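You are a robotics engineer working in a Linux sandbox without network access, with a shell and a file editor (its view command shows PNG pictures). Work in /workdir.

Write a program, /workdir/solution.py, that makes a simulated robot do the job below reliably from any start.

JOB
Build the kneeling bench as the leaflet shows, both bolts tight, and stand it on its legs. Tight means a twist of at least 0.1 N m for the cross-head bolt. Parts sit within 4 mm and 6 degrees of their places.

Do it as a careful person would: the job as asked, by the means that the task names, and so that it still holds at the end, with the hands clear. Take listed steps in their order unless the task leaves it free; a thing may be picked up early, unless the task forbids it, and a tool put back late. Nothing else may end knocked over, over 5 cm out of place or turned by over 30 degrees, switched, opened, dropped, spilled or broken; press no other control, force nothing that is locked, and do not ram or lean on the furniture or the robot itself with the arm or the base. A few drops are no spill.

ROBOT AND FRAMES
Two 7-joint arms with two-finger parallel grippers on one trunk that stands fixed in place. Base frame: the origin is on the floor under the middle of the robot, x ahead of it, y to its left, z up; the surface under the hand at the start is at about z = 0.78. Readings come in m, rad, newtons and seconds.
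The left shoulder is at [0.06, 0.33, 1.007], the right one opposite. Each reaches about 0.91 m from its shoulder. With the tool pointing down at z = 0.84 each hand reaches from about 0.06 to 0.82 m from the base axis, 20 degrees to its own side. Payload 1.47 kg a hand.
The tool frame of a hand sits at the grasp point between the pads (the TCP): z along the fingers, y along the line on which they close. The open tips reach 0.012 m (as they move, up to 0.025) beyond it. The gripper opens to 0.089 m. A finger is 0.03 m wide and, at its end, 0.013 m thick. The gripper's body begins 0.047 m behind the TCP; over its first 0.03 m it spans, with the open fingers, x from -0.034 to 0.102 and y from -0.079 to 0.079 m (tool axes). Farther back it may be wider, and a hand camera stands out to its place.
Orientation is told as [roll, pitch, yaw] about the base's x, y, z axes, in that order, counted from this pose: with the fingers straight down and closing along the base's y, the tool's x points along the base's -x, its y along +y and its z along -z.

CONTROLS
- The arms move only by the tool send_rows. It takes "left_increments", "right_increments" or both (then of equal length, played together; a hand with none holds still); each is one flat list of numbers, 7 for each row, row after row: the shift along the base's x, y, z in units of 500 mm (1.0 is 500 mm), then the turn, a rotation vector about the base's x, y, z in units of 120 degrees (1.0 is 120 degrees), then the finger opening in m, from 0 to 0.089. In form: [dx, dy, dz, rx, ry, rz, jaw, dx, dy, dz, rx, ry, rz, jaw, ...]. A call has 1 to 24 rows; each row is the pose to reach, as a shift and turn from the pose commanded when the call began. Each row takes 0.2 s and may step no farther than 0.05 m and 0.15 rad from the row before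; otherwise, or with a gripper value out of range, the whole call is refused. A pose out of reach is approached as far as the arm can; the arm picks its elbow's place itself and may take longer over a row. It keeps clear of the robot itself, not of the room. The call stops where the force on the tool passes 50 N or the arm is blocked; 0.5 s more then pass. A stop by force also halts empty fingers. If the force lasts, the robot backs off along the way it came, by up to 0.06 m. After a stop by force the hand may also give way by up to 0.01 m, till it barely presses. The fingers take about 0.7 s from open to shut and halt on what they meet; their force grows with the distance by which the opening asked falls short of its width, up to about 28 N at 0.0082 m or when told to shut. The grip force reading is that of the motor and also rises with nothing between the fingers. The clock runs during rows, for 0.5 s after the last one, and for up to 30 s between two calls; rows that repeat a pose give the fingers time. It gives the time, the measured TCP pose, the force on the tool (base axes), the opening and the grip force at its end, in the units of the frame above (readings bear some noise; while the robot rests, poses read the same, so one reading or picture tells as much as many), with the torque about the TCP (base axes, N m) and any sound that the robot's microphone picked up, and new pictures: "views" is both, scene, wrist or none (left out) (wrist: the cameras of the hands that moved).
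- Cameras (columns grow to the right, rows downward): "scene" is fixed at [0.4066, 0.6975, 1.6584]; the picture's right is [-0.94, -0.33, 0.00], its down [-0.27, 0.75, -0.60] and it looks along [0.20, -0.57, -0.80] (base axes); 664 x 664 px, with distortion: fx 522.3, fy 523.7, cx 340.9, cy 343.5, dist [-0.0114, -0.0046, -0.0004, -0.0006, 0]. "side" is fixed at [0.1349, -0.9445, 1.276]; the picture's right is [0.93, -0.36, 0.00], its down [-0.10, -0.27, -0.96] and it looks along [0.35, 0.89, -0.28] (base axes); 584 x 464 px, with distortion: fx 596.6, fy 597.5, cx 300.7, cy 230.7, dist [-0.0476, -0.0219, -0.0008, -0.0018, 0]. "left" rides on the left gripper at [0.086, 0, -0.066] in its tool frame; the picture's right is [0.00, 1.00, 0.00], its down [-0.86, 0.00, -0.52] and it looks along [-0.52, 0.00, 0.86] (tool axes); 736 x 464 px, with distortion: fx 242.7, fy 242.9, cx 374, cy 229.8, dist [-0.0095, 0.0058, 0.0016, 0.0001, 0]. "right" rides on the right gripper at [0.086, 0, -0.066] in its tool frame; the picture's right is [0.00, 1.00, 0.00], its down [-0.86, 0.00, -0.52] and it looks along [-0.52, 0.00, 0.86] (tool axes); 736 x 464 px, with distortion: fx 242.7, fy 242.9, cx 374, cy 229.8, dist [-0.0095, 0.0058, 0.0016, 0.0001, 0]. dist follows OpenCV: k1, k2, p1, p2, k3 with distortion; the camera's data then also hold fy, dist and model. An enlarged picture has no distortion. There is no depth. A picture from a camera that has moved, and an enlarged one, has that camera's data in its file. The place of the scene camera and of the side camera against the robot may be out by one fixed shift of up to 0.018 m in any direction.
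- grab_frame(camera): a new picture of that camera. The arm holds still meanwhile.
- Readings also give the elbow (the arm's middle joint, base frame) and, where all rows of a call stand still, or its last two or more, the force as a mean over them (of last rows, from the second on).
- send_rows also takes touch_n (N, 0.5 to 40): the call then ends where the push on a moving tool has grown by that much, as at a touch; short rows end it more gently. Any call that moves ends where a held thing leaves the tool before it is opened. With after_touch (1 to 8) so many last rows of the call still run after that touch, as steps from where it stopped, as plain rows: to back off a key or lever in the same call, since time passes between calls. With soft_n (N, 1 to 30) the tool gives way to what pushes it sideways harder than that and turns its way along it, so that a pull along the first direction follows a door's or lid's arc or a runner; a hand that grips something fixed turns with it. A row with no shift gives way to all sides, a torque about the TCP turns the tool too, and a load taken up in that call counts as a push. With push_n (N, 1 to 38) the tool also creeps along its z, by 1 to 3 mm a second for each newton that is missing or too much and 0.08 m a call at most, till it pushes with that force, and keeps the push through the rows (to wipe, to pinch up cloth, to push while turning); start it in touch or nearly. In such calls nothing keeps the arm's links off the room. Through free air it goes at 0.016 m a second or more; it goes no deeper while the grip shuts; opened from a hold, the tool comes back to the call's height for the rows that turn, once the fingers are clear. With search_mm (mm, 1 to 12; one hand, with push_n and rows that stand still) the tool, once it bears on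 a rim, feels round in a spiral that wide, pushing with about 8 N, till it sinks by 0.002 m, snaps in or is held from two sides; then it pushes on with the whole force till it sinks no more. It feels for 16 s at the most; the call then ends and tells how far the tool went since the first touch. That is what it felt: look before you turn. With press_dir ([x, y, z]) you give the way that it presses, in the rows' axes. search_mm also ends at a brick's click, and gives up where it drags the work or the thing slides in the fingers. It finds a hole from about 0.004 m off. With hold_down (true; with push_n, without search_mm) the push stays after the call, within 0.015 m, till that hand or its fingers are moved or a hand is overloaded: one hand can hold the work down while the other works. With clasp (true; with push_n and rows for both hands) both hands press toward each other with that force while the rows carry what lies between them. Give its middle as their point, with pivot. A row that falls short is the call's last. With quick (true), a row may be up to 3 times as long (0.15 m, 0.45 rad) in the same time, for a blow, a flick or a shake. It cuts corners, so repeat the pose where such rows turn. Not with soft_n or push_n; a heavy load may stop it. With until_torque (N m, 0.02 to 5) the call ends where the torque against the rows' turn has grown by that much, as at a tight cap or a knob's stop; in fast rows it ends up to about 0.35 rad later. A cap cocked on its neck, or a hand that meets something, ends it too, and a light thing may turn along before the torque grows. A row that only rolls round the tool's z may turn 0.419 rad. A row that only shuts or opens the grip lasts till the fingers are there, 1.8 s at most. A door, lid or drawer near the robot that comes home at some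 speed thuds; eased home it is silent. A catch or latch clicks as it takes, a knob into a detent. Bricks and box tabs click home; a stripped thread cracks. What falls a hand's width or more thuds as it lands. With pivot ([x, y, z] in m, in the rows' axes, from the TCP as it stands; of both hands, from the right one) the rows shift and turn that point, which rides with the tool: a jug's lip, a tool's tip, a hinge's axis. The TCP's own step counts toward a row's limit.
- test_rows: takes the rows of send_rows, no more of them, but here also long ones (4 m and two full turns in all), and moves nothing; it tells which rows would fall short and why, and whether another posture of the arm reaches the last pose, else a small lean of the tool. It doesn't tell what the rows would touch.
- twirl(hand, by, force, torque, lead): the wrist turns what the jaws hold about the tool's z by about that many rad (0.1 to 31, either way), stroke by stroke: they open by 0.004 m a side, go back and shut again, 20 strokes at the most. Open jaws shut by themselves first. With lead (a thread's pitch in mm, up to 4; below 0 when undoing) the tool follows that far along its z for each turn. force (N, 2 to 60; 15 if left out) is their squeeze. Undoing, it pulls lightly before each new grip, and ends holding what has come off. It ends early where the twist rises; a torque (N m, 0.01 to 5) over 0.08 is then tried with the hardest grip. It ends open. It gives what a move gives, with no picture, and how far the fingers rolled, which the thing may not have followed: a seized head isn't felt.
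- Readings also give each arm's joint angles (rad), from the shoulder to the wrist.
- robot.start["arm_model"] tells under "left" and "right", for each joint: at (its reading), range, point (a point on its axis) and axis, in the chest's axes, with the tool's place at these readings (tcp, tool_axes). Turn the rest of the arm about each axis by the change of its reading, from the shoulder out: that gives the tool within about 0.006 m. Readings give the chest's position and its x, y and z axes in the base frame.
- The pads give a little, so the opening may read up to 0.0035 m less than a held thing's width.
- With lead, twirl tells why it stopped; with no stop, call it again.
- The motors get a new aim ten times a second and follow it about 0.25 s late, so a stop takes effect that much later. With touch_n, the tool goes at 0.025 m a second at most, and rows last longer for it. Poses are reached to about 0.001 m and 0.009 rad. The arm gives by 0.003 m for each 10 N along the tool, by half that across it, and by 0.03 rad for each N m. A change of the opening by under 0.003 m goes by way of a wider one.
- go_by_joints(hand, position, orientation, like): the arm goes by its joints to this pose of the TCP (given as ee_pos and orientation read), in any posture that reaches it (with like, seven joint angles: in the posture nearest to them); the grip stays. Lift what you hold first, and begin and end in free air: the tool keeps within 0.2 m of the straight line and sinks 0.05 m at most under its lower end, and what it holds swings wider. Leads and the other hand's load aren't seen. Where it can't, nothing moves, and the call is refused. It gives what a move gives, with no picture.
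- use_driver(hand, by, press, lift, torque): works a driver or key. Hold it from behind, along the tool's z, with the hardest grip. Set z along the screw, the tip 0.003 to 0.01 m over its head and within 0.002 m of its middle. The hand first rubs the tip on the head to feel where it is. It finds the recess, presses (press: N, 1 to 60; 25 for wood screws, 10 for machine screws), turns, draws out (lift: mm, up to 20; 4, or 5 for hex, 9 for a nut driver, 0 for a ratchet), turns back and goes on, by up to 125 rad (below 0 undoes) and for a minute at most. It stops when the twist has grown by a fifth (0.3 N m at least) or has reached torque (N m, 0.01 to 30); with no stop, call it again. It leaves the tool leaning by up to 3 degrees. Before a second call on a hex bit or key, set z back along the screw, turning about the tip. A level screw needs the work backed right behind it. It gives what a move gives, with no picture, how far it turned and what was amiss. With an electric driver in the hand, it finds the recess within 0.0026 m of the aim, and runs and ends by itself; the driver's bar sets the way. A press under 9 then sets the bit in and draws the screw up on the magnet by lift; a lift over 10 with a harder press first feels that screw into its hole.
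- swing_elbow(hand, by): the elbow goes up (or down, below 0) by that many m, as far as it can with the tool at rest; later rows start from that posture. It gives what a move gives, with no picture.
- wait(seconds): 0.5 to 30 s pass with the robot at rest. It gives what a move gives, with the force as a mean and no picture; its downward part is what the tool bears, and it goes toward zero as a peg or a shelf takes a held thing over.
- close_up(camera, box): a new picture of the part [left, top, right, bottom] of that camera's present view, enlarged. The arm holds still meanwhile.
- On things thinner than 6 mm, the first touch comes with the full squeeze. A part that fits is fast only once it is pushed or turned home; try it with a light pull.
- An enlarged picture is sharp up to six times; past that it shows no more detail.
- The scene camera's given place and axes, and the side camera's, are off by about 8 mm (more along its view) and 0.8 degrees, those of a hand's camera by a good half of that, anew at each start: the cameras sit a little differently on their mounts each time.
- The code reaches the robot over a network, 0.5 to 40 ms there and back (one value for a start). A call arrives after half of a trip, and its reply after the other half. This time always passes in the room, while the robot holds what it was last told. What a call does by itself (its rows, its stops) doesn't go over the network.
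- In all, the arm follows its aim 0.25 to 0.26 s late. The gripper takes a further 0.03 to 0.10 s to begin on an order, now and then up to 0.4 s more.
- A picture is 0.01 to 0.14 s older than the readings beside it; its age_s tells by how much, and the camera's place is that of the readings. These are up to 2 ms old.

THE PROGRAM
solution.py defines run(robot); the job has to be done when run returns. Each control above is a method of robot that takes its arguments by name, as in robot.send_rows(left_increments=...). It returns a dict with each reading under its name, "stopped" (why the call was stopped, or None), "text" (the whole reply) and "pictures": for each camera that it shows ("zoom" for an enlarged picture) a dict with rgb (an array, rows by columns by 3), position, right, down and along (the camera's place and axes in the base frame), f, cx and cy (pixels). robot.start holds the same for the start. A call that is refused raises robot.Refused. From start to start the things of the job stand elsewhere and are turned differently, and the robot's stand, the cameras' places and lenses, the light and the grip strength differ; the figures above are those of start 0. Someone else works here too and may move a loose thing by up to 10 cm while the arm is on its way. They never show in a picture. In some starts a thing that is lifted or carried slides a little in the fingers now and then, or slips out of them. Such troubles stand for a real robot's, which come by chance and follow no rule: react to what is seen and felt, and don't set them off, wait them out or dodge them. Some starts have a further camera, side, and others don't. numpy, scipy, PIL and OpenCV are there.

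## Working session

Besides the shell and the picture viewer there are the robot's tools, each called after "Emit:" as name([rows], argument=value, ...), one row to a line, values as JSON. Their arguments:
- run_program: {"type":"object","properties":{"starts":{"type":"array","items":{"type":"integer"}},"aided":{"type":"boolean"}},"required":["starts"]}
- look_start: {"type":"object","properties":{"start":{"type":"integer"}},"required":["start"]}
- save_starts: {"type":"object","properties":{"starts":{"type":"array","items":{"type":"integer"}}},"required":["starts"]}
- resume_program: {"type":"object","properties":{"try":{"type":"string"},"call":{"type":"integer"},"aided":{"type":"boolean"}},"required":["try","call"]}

Start 0 reads:
time_s: 0.0
left_ee_pos: [0.3861, 0.2554, 1.0875]
left_orientation: [0.0, -0.002, 0.002]
left_force: [-0.2, 0.5, -0.3]
left_moment: [-0.01, -0.01, -0.05]
left_opening: 0.0888
left_grip_force: 0.0
left_joint angles: [1.442, -0.824, -0.768, 2.115, -0.539, 1.669, -2.339]
left_elbow: [0.0748, 0.5203, 1.2332]
right_ee_pos: [0.3816, -0.0878, 1.0964]
right_orientation: [0.0, 0.0, 0.0]
right_force: [1.4, -0.9, -0.2]
right_moment: [0.01, 0.01, 0.01]
right_opening: 0.089
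right_grip_force: 0.1
right_joint angles: [0.815, -0.255, -0.143, 1.934, -0.037, 1.461, -2.463]
right_elbow: [0.0519, -0.3532, 1.3051]
chest position: [-0.0001, -0.0001, 1.0071]
chest axes: [[1.0, 0.0, 0.0], [0.0, 1.0, 0.0], [0.0, 0.0, 1.0]]
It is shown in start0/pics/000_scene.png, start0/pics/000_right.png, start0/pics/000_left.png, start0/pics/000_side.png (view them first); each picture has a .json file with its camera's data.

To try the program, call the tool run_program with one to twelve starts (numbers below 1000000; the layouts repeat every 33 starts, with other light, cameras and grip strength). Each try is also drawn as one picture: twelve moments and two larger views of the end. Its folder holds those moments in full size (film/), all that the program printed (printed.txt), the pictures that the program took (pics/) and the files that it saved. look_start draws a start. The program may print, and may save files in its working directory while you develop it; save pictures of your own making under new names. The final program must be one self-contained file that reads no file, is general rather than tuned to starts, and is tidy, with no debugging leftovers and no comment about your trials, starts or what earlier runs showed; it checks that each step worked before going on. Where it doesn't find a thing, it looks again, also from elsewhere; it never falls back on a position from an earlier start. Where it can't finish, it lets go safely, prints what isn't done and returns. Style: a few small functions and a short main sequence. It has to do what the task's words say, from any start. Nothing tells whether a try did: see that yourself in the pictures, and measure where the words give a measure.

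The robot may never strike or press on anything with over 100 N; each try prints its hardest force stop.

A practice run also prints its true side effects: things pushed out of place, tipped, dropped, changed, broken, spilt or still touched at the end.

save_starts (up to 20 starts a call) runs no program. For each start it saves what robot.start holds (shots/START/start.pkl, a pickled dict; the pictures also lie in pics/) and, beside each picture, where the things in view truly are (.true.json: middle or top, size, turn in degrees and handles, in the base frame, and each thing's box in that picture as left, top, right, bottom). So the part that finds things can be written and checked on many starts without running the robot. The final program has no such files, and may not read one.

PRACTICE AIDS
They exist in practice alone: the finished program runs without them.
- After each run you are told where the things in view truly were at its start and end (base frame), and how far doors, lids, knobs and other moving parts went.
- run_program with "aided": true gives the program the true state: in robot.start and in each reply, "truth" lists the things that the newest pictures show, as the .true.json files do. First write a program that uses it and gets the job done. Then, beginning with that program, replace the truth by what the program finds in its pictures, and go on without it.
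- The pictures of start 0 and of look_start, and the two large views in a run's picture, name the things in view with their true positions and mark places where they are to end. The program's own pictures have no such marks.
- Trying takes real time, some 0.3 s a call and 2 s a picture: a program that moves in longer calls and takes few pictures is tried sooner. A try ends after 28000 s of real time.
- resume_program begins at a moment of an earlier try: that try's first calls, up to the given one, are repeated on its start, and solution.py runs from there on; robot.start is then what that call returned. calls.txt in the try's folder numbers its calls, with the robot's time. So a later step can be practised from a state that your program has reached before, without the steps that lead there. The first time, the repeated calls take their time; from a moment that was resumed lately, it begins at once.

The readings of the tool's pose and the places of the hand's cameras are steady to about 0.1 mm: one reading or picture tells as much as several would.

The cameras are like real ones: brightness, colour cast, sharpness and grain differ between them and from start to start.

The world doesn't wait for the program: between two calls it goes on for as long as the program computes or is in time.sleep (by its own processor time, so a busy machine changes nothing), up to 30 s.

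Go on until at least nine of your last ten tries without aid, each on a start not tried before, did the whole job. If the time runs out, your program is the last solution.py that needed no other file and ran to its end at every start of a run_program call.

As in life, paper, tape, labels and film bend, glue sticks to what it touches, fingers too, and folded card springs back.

```bash
cd /workdir; ls -laR . | head -50; nproc; free -g; python3 -c "import numpy, scipy, cv2, PIL, sys; print(sys.version, numpy.__version__, scipy.__version__, cv2.__version__)"
```

```text
.:
total 16
drwxr-xr-x  4 agent agent 4096 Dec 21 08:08 .
drwxr-xr-x 22 root  root  4096 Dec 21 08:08 ..
drwxr-xr-x  2 agent agent 4096 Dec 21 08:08 pics
drwxr-xr-x  3 agent agent 4096 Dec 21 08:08 start0

./pics:
total 8
drwxr-xr-x 2 agent agent 4096 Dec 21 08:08 .
drwxr-xr-x 4 agent agent 4096 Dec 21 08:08 ..

./start0:
total 12
drwxr-xr-x 3 agent agent 4096 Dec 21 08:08 .
drwxr-xr-x 4 agent agent 4096 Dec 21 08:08 ..
drwxr-xr-x 2 agent agent 4096 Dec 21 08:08 pics

./start0/pics:
total 1744
drwxr-xr-x 2 agent agent   4096 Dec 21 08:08 .
drwxr-xr-x 3 agent agent   4096 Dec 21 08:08 ..
-rw-r--r-- 1 agent agent    269 Jan  1  1970 000_left.json
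-rw-r--r-- 1 agent agent 431051 Jan  1  1970 000_left.png
-rw-r--r-- 1 agent agent    276 Jan  1  1970 000_right.json
-rw-r--r-- 1 agent agent 404686 Jan  1  1970 000_right.png
-rw-r--r-- 1 agent agent    280 Jan  1  1970 000_scene.json
-rw-r--r-- 1 agent agent 572765 Jan  1  1970 000_scene.png
-rw-r--r-- 1 agent agent    279 Jan  1  1970 000_side.json
-rw-r--r-- 1 agent agent 347924 Jan  1  1970 000_side.png
2
               total        used        free      shared  buff/cache   available
Mem:               3           0           3           0           0           3
Swap:              0           0           0
3.13.15 (main, Aug  5 2026, 12:25:43) [GCC 15.3.0] 2.3.5 1.16.1 4.12.0
```

View /workdir/start0/pics/000_scene.png

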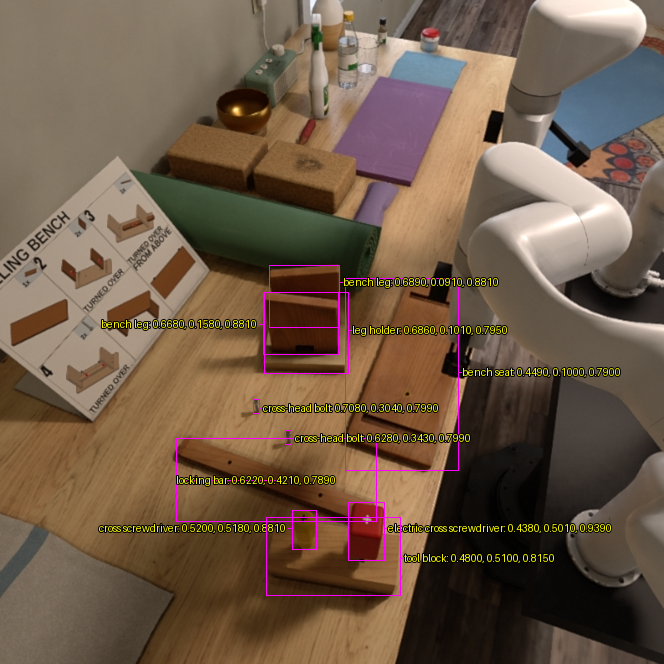

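View /workdir/start0/pics/000_right.png

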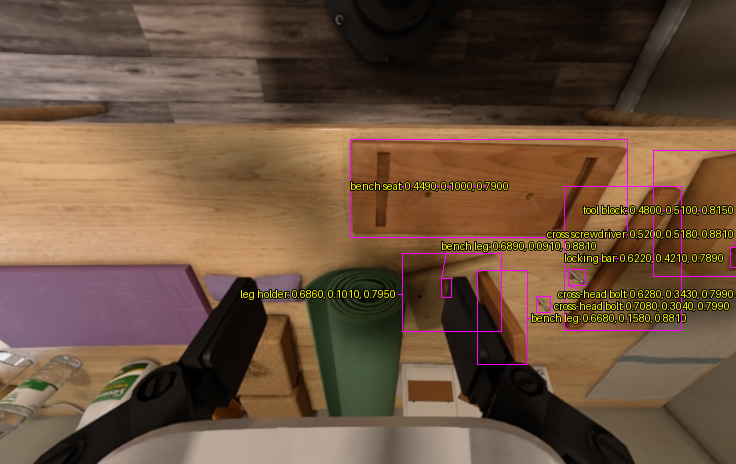

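View /workdir/start0/pics/000_left.png

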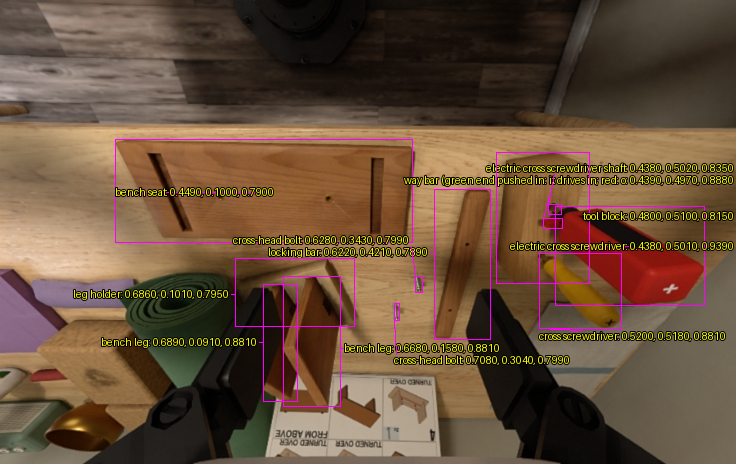

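View /workdir/start0/pics/000_side.png

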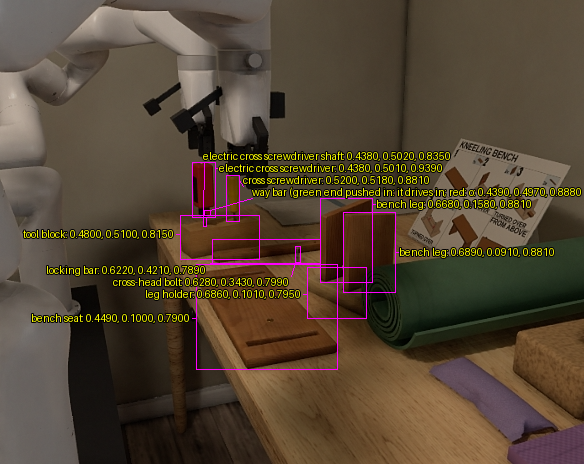

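Emit:
save_starts(starts=[0,1,2,3,4,5,6,7,8,9,10,11,12,13,14,15,16,17,18,19])

```text
shots/0: start.pkl, pics/000_scene.true.json, pics/000_right.true.json, pics/000_left.true.json, pics/000_side.true.json
shots/1: start.pkl, pics/000_scene.true.json, pics/000_right.true.json, pics/000_left.true.json, pics/000_side.true.json
shots/2: start.pkl, pics/000_scene.true.json, pics/000_right.true.json, pics/000_left.true.json, pics/000_side.true.json
shots/3: start.pkl, pics/000_scene.true.json, pics/000_right.true.json, pics/000_left.true.json, pics/000_side.true.json
shots/4: start.pkl, pics/000_scene.true.json, pics/000_right.true.json, pics/000_left.true.json, pics/000_side.true.json
shots/5: start.pkl, pics/000_scene.true.json, pics/000_right.true.json, pics/000_left.true.json, pics/000_side.true.json
shots/6: start.pkl, pics/000_scene.true.json, pics/000_right.true.json, pics/000_left.true.json, pics/000_side.true.json
shots/7: start.pkl, pics/000_scene.true.json, pics/000_right.true.json, pics/000_left.true.json, pics/000_side.true.json
shots/8: start.pkl, pics/000_scene.true.json, pics/000_right.true.json, pics/000_left.true.json, pics/000_side.true.json
shots/9: start.pkl, pics/000_scene.true.json, pics/000_right.true.json, pics/000_left.true.json, pics/000_side.true.json
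shots/10: start.pkl, pics/000_scene.true.json, pics/000_right.true.json, pics/000_left.true.json, pics/000_side.true.json
shots/11: start.pkl, pics/000_scene.true.json, pics/000_right.true.json, pics/000_left.true.json, pics/000_side.true.json
shots/12: start.pkl, pics/000_scene.true.json, pics/000_right.true.json, pics/000_left.true.json, pics/000_side.true.json
shots/13: start.pkl, pics/000_scene.true.json, pics/000_right.true.json, pics/000_left.true.json, pics/000_side.true.json
shots/14: start.pkl, pics/000_scene.true.json, pics/000_right.true.json, pics/000_left.true.json, pics/000_side.true.json
shots/15: start.pkl, pics/000_scene.true.json, pics/000_right.true.json, pics/000_left.true.json, pics/000_side.true.json
shots/16: start.pkl, pics/000_scene.true.json, pics/000_right.true.json, pics/000_left.true.json, pics/000_side.true.json
shots/17: start.pkl, pics/000_scene.true.json, pics/000_right.true.json, pics/000_left.true.json, pics/000_side.true.json
shots/18: start.pkl, pics/000_scene.true.json, pics/000_right.true.json, pics/000_left.true.json, pics/000_side.true.json
shots/19: start.pkl, pics/000_scene.true.json, pics/000_right.true.json, pics/000_left.true.json, pics/000_side.true.json
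```

```bash
cd /workdir; cat start0/pics/*.json; echo; ls -R shots | head -40; cat shots/0/pics/*scene*.true.json
```

```text
{"position": [0.2996, 0.2562, 1.1531], "right": [-0.0017, 1.0, -0.0], "down": [0.8547, 0.0014, 0.519], "along": [0.519, 0.0009, -0.8547], "f": 242.7, "cx": 374.0, "cy": 229.8, "fy": 242.9, "dist": [-0.0095, 0.0058, 0.0016, 0.0001, 0], "model": "radial", "age_s": 0.022}{"position": [0.2954, -0.0879, 1.1629], "right": [-0.0005, 1.0, -0.0008], "down": [0.8559, 0.0008, 0.5172], "along": [0.5172, -0.0005, -0.8559], "f": 242.7, "cx": 374.0, "cy": 229.8, "fy": 242.9, "dist": [-0.0095, 0.0058, 0.0016, 0.0001, 0], "model": "radial", "age_s": 0.022}{"position": [0.4066, 0.6975, 1.6584], "right": [-0.9426, -0.3341, 0.0], "down": [-0.2664, 0.7517, -0.6034], "along": [0.2016, -0.5687, -0.7975], "f": 522.3, "cx": 340.9, "cy": 343.5, "fy": 523.7, "dist": [-0.0114, -0.0046, -0.0004, -0.0006, 0], "model": "radial", "age_s": 0.022}{"position": [0.1349, -0.9445, 1.276], "right": [0.9315, -0.3638, 0.0], "down": [-0.1036, -0.2652, -0.9586], "along": [0.3488, 0.8929, -0.2848], "f": 596.6, "cx": 300.7, "cy": 230.7, "fy": 597.5, "dist": [-0.0476, -0.0219, -0.0008, -0.0018, 0], "model": "radial", "age_s": 0.046}
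shots:
0
1
10
11
12
13
14
15
16
17
18
19
2
3
4
5
6
7
8
9

shots/0:
pics
start.pkl

shots/0/pics:
000_left.json
000_left.png
000_left.true.json
000_right.json
000_right.png
000_right.true.json
000_scene.json
000_scene.png
000_scene.true.json
000_side.json
000_side.png
000_side.true.json

{"time_s": 0.0, "things": [{"name": "bench seat", "centre": [0.449, 0.1, 0.79], "size": [0.42, 0.16, 0.02], "yaw": -91.0, "tilt": 0, "foot_top_z": [0.78, 0.8], "box": [345, 278, 458, 470]}, {"name": "bench leg", "centre": [0.668, 0.158, 0.881], "size": [0.018, 0.13, 0.174], "yaw": -73.0, "tilt": 0, "foot_top_z": [0.794, 0.968], "box": [263, 292, 338, 354]}, {"name": "bench leg", "centre": [0.689, 0.091, 0.881], "size": [0.018, 0.13, 0.174], "yaw": 107.0, "tilt": 0, "foot_top_z": [0.794, 0.968], "box": [269, 265, 339, 327]}, {"name": "locking bar", "centre": [0.622, 0.421, 0.789], "size": [0.366, 0.036, 0.018], "yaw": -1.0, "tilt": 0, "foot_top_z": [0.78, 0.798], "box": [176, 438, 376, 521]}, {"name": "cross-head bolt", "centre": [0.708, 0.304, 0.799], "size": [0.011, 0.011, 0.039], "yaw": -24.0, "tilt": 0, "foot_top_z": [0.78, 0.818], "box": [253, 399, 259, 413]}, {"name": "cross-head bolt", "centre": [0.628, 0.343, 0.799], "size": [0.011, 0.011, 0.039], "yaw": -42.0, "tilt": 0, "foot_top_z": [0.78, 0.818], "box": [285, 430, 291, 444]}, {"name": "electric cross screwdriver", "centre": [0.438, 0.501, 0.939], "size": [0.042, 0.042, 0.134], "yaw": 11.0, "tilt": 0, "foot_top_z": [0.872, 1.006], "box": [348, 502, 384, 560]}, {"name": "way bar (green end pushed in: it drives in; red: o", "centre": [0.439, 0.497, 0.888], "moves": "slides", "axis": [0.19, -0.98, -0.01], "now": 0.005, "shut_open": [-0.005, 0.005]}, {"name": "cross screwdriver", "centre": [0.52, 0.518, 0.881], "size": [0.032, 0.028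, 0.19], "yaw": 11.0, "tilt": 1, "foot_top_z": [0.786, 0.976], "box": [292, 510, 316, 549]}, {"name": "electric cross screwdriver shaft", "centre": [0.438, 0.502, 0.835], "moves": "turns", "axis": [0.0, -0.01, 1.0], "pivot": [0.438, 0.502, 0.786], "now": 0.0, "shut_open": [0.0, 360.0]}, {"name": "tool block", "centre": [0.48, 0.51, 0.815], "size": [0.19, 0.07, 0.07], "yaw": 11.0, "tilt": 0, "foot_top_z": [0.78, 0.85], "box": [266, 517, 400, 595]}, {"name": "leg holder", "centre": [0.686, 0.101, 0.795], "size": [0.19, 0.16, 0.03], "yaw": -73.0, "tilt": 0, "foot_top_z": [0.78, 0.81], "box": [264, 292, 348, 373]}]}
```

```bash
cd /workdir; cat > solution.py <<'EOF'
import numpy as np
def run(robot):
    s = robot.start
    print([k for k in s.keys()])
    print(s['text'])
    print(s['arm_model'])
    robot.close_up(camera='scene', box=[0,150,220,425])
    robot.close_up(camera='side', box=[400,130,580,280])
    robot.close_up(camera='scene', box=[240,250,470,480])
    robot.close_up(camera='left', box=[490,140,720,340])
    robot.close_up(camera='left', box=[360,230,470,340])
    robot.close_up(camera='side', box=[170,140,300,270])
EOF
python3 - <<'EOF'
import pickle
s=pickle.load(open('/workdir/shots/0/start.pkl','rb'))
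for k,v in s.items():
    if k=='pictures':
        for c,p in v.items(): print(c,{a:(b if a!='rgb' else b.shape) for a,b in p.items()})
    else: print(k,v)
EOF
```

```text
stopped None
text time_s: 0.0
left_ee_pos: [0.3861, 0.2554, 1.0875]
left_orientation: [0.0, -0.002, 0.002]
left_force: [-0.2, 0.5, -0.3]
left_moment: [-0.01, -0.01, -0.05]
left_opening: 0.0888
left_grip_force: 0.0
left_joint angles: [1.442, -0.824, -0.768, 2.115, -0.539, 1.669, -2.339]
left_elbow: [0.0748, 0.5203, 1.2332]
right_ee_pos: [0.3816, -0.0878, 1.0964]
right_orientation: [0.0, 0.0, 0.0]
right_force: [1.4, -0.9, -0.2]
right_moment: [0.01, 0.01, 0.01]
right_opening: 0.089
right_grip_force: 0.1
right_joint angles: [0.815, -0.255, -0.143, 1.934, -0.037, 1.461, -2.463]
right_elbow: [0.0519, -0.3532, 1.3051]
chest position: [-0.0001, -0.0001, 1.0071]
chest axes: [[1.0, 0.0, 0.0], [0.0, 1.0, 0.0], [0.0, 0.0, 1.0]]
time_s 0.0
left_ee_pos [0.3861, 0.2554, 1.0875]
left_orientation [0.0, -0.002, 0.002]
left_force [-0.2, 0.5, -0.3]
left_moment [-0.01, -0.01, -0.05]
left_opening 0.0888
left_grip_force 0.0
left_joint angles [1.442, -0.824, -0.768, 2.115, -0.539, 1.669, -2.339]
left_elbow [0.0748, 0.5203, 1.2332]
right_ee_pos [0.3816, -0.0878, 1.0964]
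right_orientation [0.0, 0.0, 0.0]
right_force [1.4, -0.9, -0.2]
right_moment [0.01, 0.01, 0.01]
right_opening 0.089
right_grip_force 0.1
right_joint angles [0.815, -0.255, -0.143, 1.934, -0.037, 1.461, -2.463]
right_elbow [0.0519, -0.3532, 1.3051]
chest position [-0.0001, -0.0001, 1.0071]
chest axes [[1.0, 0.0, 0.0], [0.0, 1.0, 0.0], [0.0, 0.0, 1.0]]
scene {'position': array([0.4066, 0.6975, 1.6584]), 'right': array([-0.9426, -0.3341,  0.    ]), 'down': array([-0.2664,  0.7517, -0.6034]), 'along': array([ 0.2016, -0.5687, -0.7975]), 'f': 522.3, 'cx': 340.9, 'cy': 343.5, 'fy': 523.7, 'dist': array([-0.0114, -0.0046, -0.0004, -0.0006,  0.    ]), 'model': 'radial', 'age_s': 0.022, 'rgb': (664, 664, 3)}
right {'position': array([ 0.2954, -0.0879,  1.1629]), 'right': array([-5.e-04,  1.e+00, -8.e-04]), 'down': array([8.559e-01, 8.000e-04, 5.172e-01]), 'along': array([ 5.172e-01, -5.000e-04, -8.559e-01]), 'f': 242.7, 'cx': 374.0, 'cy': 229.8, 'fy': 242.9, 'dist': array([-0.0095,  0.0058,  0.0016,  0.0001,  0.    ]), 'model': 'radial', 'age_s': 0.022, 'rgb': (464, 736, 3)}
left {'position': array([0.2996, 0.2562, 1.1531]), 'right': array([-0.0017,  1.    , -0.    ]), 'down': array([0.8547, 0.0014, 0.519 ]), 'along': array([ 0.519 ,  0.0009, -0.8547]), 'f': 242.7, 'cx': 374.0, 'cy': 229.8, 'fy': 242.9, 'dist': array([-0.0095,  0.0058,  0.0016,  0.0001,  0.    ]), 'model': 'radial', 'age_s': 0.022, 'rgb': (464, 736, 3)}
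side {'position': array([ 0.1349, -0.9445,  1.276 ]), 'right': array([ 0.9315, -0.3638,  0.    ]), 'down': array([-0.1036, -0.2652, -0.9586]), 'along': array([ 0.3488,  0.8929, -0.2848]), 'f': 596.6, 'cx': 300.7, 'cy': 230.7, 'fy': 597.5, 'dist': array([-0.0476, -0.0219, -0.0008, -0.0018,  0.    ]), 'model': 'radial', 'age_s': 0.046, 'rgb': (464, 584, 3)}
arm_model {'left': {'at': [1.44199, -0.82345, -0.76742, 2.11534, -0.53931, 1.66941, -2.33857], 'range': [[-3.05433, 3.05433], [-2.02458, 2.05949], [-3.05433, 3.05433], [-0.05236, 3.15905], [-3.05433, 3.05433], [-1.65806, 3.10669], [-3.05433, 3.05433]], 'point': [[0.06, 0.33, 0.0], [0.06, 0.33, 0.0], [0.0324, 0.5431, 0.1991], [0.0718, 0.5224, 0.2269], [0.3326, 0.3096, 0.3272], [0.3326, 0.3096, 0.3272], [0.3856, 0.2551, 0.2303]], 'axis': [[0.0, 0.0, -1.0], [0.9917, 0.1285, 0.0], [0.0942, -0.7274, -0.6797], [0.6531, 0.5605, -0.5093], [-0.6915, 0.7155, -0.0995], [0.7189, 0.6951, 0.0019], [-0.0021, -0.0006, 1.0]], 'slides': [False, False, False, False, False, False, False], 'tcp': [0.386, 0.2552, 0.0805], 'tool_axes': [[-1.0, -0.0009, -0.0021], [-0.0009, 1.0, 0.0006], [0.0021, 0.0006, -1.0]]}, 'right': {'at': [0.8142, -0.25569, -0.14382, 1.93313, -0.03665, 1.46154, -2.46231], 'range': [[-3.05433, 3.05433], [-2.02458, 2.05949], [-3.05433, 3.05433], [-0.05236, 3.15905], [-3.05433, 3.05433], [-1.65806, 3.10669], [-3.05433, 3.05433]], 'point': [[0.06, -0.33, 0.0], [0.06, -0.33, 0.0], [0.0091, -0.3839, 0.2835], [0.0491, -0.3525, 0.2966], [0.3224, -0.1356, 0.3363], [0.3224, -0.1356, 0.3363], [0.3816, -0.0878, 0.2393]], 'axis': [[0.0, 0.0, 1.0], [-0.7272, 0.6865, 0.0], [-0.1736, -0.1839, 0.9675], [-0.6245, 0.7802, 0.0362], [0.7736, 0.6243, -0.1089], [-0.628, 0.7782, -0.0001], [0.0002, 0.0, -1.0]], 'slides': [False, False, False, False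, False, False, False], 'tcp': [0.3816, -0.0878, 0.0895], 'tool_axes': [[-1.0, 0.0003, -0.0002], [0.0003, 1.0, 0.0], [0.0002, 0.0, -1.0]]}}
```

Emit:
run_program(starts=[0], aided=true)

```text
start 0: the program ran to its end; ended at 0 s after 6 calls; force stops 0; side effects: none; picture: runs/002_start0/film.png
truly, at the start (base frame, m): bench seat middle [0.449, 0.1, 0.79], turned -91.0 degrees; bench leg middle [0.668, 0.158, 0.881], turned -73.0 degrees; bench leg middle [0.689, 0.091, 0.881], turned 107.0 degrees; locking bar middle [0.622, 0.421, 0.789], turned -1.0 degrees; cross-head bolt middle [0.708, 0.304, 0.799], turned -24.0 degrees; cross-head bolt middle [0.628, 0.343, 0.799], turned -42.0 degrees; electric cross screwdriver middle [0.438, 0.501, 0.939], turned 11.0 degrees; way bar (green end pushed in: it drives in; red: o middle [0.439, 0.497, 0.888], slid to 0.005 (shut -0.005, open 0.005); cross screwdriver middle [0.52, 0.518, 0.881], turned 11.0 degrees; electric cross screwdriver shaft middle [0.438, 0.502, 0.835], turned to 0.0 degrees (shut 0.0, open 360.0); tool block middle [0.48, 0.51, 0.815], turned 11.0 degrees; leg holder middle [0.686, 0.101, 0.795], turned -73.0 degrees
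truly, at the end (base frame, m): bench seat middle [0.449, 0.1, 0.79], turned -91.0 degrees; bench leg middle [0.668, 0.158, 0.881], turned -73.0 degrees; bench leg middle [0.689, 0.091, 0.881], turned 107.0 degrees; locking bar middle [0.622, 0.421, 0.789], turned -1.0 degrees; cross-head bolt middle [0.708, 0.304, 0.799], turned -24.0 degrees; cross-head bolt middle [0.628, 0.343, 0.799], turned -42.0 degrees; electric cross screwdriver middle [0.438, 0.501, 0.939], turned 11.0 degrees; way bar (green end pushed in: it drives in; red: o middle [0.439, 0.497, 0.888], slid to 0.005 (shut -0.005, open 0.005); cross screwdriver middle [0.52, 0.518, 0.881], turned 11.0 degrees; electric cross screwdriver shaft middle [0.438, 0.502, 0.835], turned to 0.0 degrees (shut 0.0, open 360.0); tool block middle [0.48, 0.51, 0.815], turned 11.0 degrees; leg holder middle [0.686, 0.101, 0.795], turned -73.0 degrees
truly, parts that move: way bar (green end pushed in: it drives in; red: o slides from -5 (shut) to 5 (open) mm: 5 at the start, 5 to 5 on the way, 5 at the end; electric cross screwdriver shaft turns from 0 (shut) to 360 (open) degrees: 0 at the start, 0 to 0 on the way, 0 at the end
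elbow', 'right_ee_pos', 'right_orientation', 'right_force', 'right_moment', 'right_opening', 'right_grip_force', 'right_joint angles', 'right_elbow', 'chest position', 'chest axes', 'truth', 'pictures', 'arm_model']
time_s: 0.0
left_ee_pos: [0.3861, 0.2554, 1.0875]
left_orientation: [0.0, -0.002, 0.002]
left_force: [-0.2, 0.5, -0.3]
left_moment: [-0.01, -0.01, -0.05]
left_opening: 0.0888
left_grip_force: 0.0
left_joint angles: [1.442, -0.824, -0.768, 2.115, -0.539, 1.669, -2.339]
left_elbow: [0.0748, 0.5203, 1.2332]
right_ee_pos: [0.3816, -0.0878, 1.0964]
right_orientation: [0.0, 0.0, 0.0]
right_force: [1.4, -0.9, -0.2]
right_moment: [0.01, 0.01, 0.01]
right_opening: 0.089
right_grip_force: 0.1
right_joint angles: [0.815, -0.255, -0.143, 1.934, -0.037, 1.461, -2.463]
right_elbow: [0.0519, -0.3532, 1.3051]
chest position: [-0.0001, -0.0001, 1.0071]
chest axes: [[1.0, 0.0, 0.0], [0.0, 1.0, 0.0], [0.0, 0.0, 1.0]]
{'left': {'at': [1.44199, -0.82345, -0.76742, 2.11534, -0.53931, 1.66941, -2.33857], 'range': [[-3.05433, 3.05433], [-2.02458, 2.05949], [-3.05433, 3.05433], [-0.05236, 3.15905], [-3.05433, 3.05433], [-1.65806, 3.10669], [-3.05433, 3.05433]], 'point': [[0.06, 0.33, 0.0], [0.06, 0.33, 0.0], [0.0324, 0.5431, 0.1991], [0.0718, 0.5224, 0.2269], [0.3326, 0.3096, 0.3272], [0.3326, 0.3096, 0.3272], [0.3856, 0.2551, 0.2303]], 'axis': [[0.0, 0.0, -1.0], [0.9917, 0.1285, 0.0], [0.0942, -0.7274, -0.6797], [0.6531, 0.5605, -0.5093], [-0.6915, 0.7155, -0.0995], [0.7189, 0.6951, 0.0019], [-0.0021, -0.0006, 1.0]], 'slides': [False, False, False, False, False, False, False], 'tcp': [0.386, 0.2552, 0.0805], 'tool_axes': [[-1.0, -0.0009, -0.0021], [-0.0009, 1.0, 0.0006], [0.0021, 0.0006, -1.0]]}, 'right': {'at': [0.8142, -0.25569, -0.14382, 1.93313, -0.03665, 1.46154, -2.46231], 'range':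 [[-3.05433, 3.05433], [-2.02458, 2.05949], [-3.05433, 3.05433], [-0.05236, 3.15905], [-3.05433, 3.05433], [-1.65806, 3.10669], [-3.05433, 3.05433]], 'point': [[0.06, -0.33, 0.0], [0.06, -0.33, 0.0], [0.0091, -0.3839, 0.2835], [0.0491, -0.3525, 0.2966], [0.3224, -0.1356, 0.3363], [0.3224, -0.1356, 0.3363], [0.3816, -0.0878, 0.2393]], 'axis': [[0.0, 0.0, 1.0], [-0.7272, 0.6865, 0.0], [-0.1736, -0.1839, 0.9675], [-0.6245, 0.7802, 0.0362], [0.7736, 0.6243, -0.1089], [-0.628, 0.7782, -0.0001], [0.0002, 0.0, -1.0]], 'slides': [False, False, False, False, False, False, False], 'tcp': [0.3816, -0.0878, 0.0895], 'tool_axes': [[-1.0, 0.0003, -0.0002], [0.0003, 1.0, 0.0], [0.0002, 0.0, -1.0]]}}
```

```bash
cd /workdir; ls -R runs/002_start0; cat runs/002_start0/calls.txt
```

```text
runs/002_start0:
calls.txt
film
film.png
pics
printed.txt
solution.py

runs/002_start0/film:
00_0s.png
01_0s.png
02_0s.png
03_0s.png
04_0s.png
05_0s.png
06_0s.png
07_0s.png
08_0s.png
09_0s.png
10_0s.png
11_0s.png

runs/002_start0/pics:
000_left.json
000_left.png
000_right.json
000_right.png
000_scene.json
000_scene.png
000_side.json
000_side.png
001_zoom.json
001_zoom.png
002_zoom.json
002_zoom.png
003_zoom.json
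003_zoom.png
004_zoom.json
004_zoom.png
005_zoom.json
005_zoom.png
006_zoom.json
006_zoom.png
1 0.1 s close_up
2 0.1 s close_up
3 0.2 s close_up
4 0.2 s close_up
5 0.3 s close_up
6 0.3 s close_up
```

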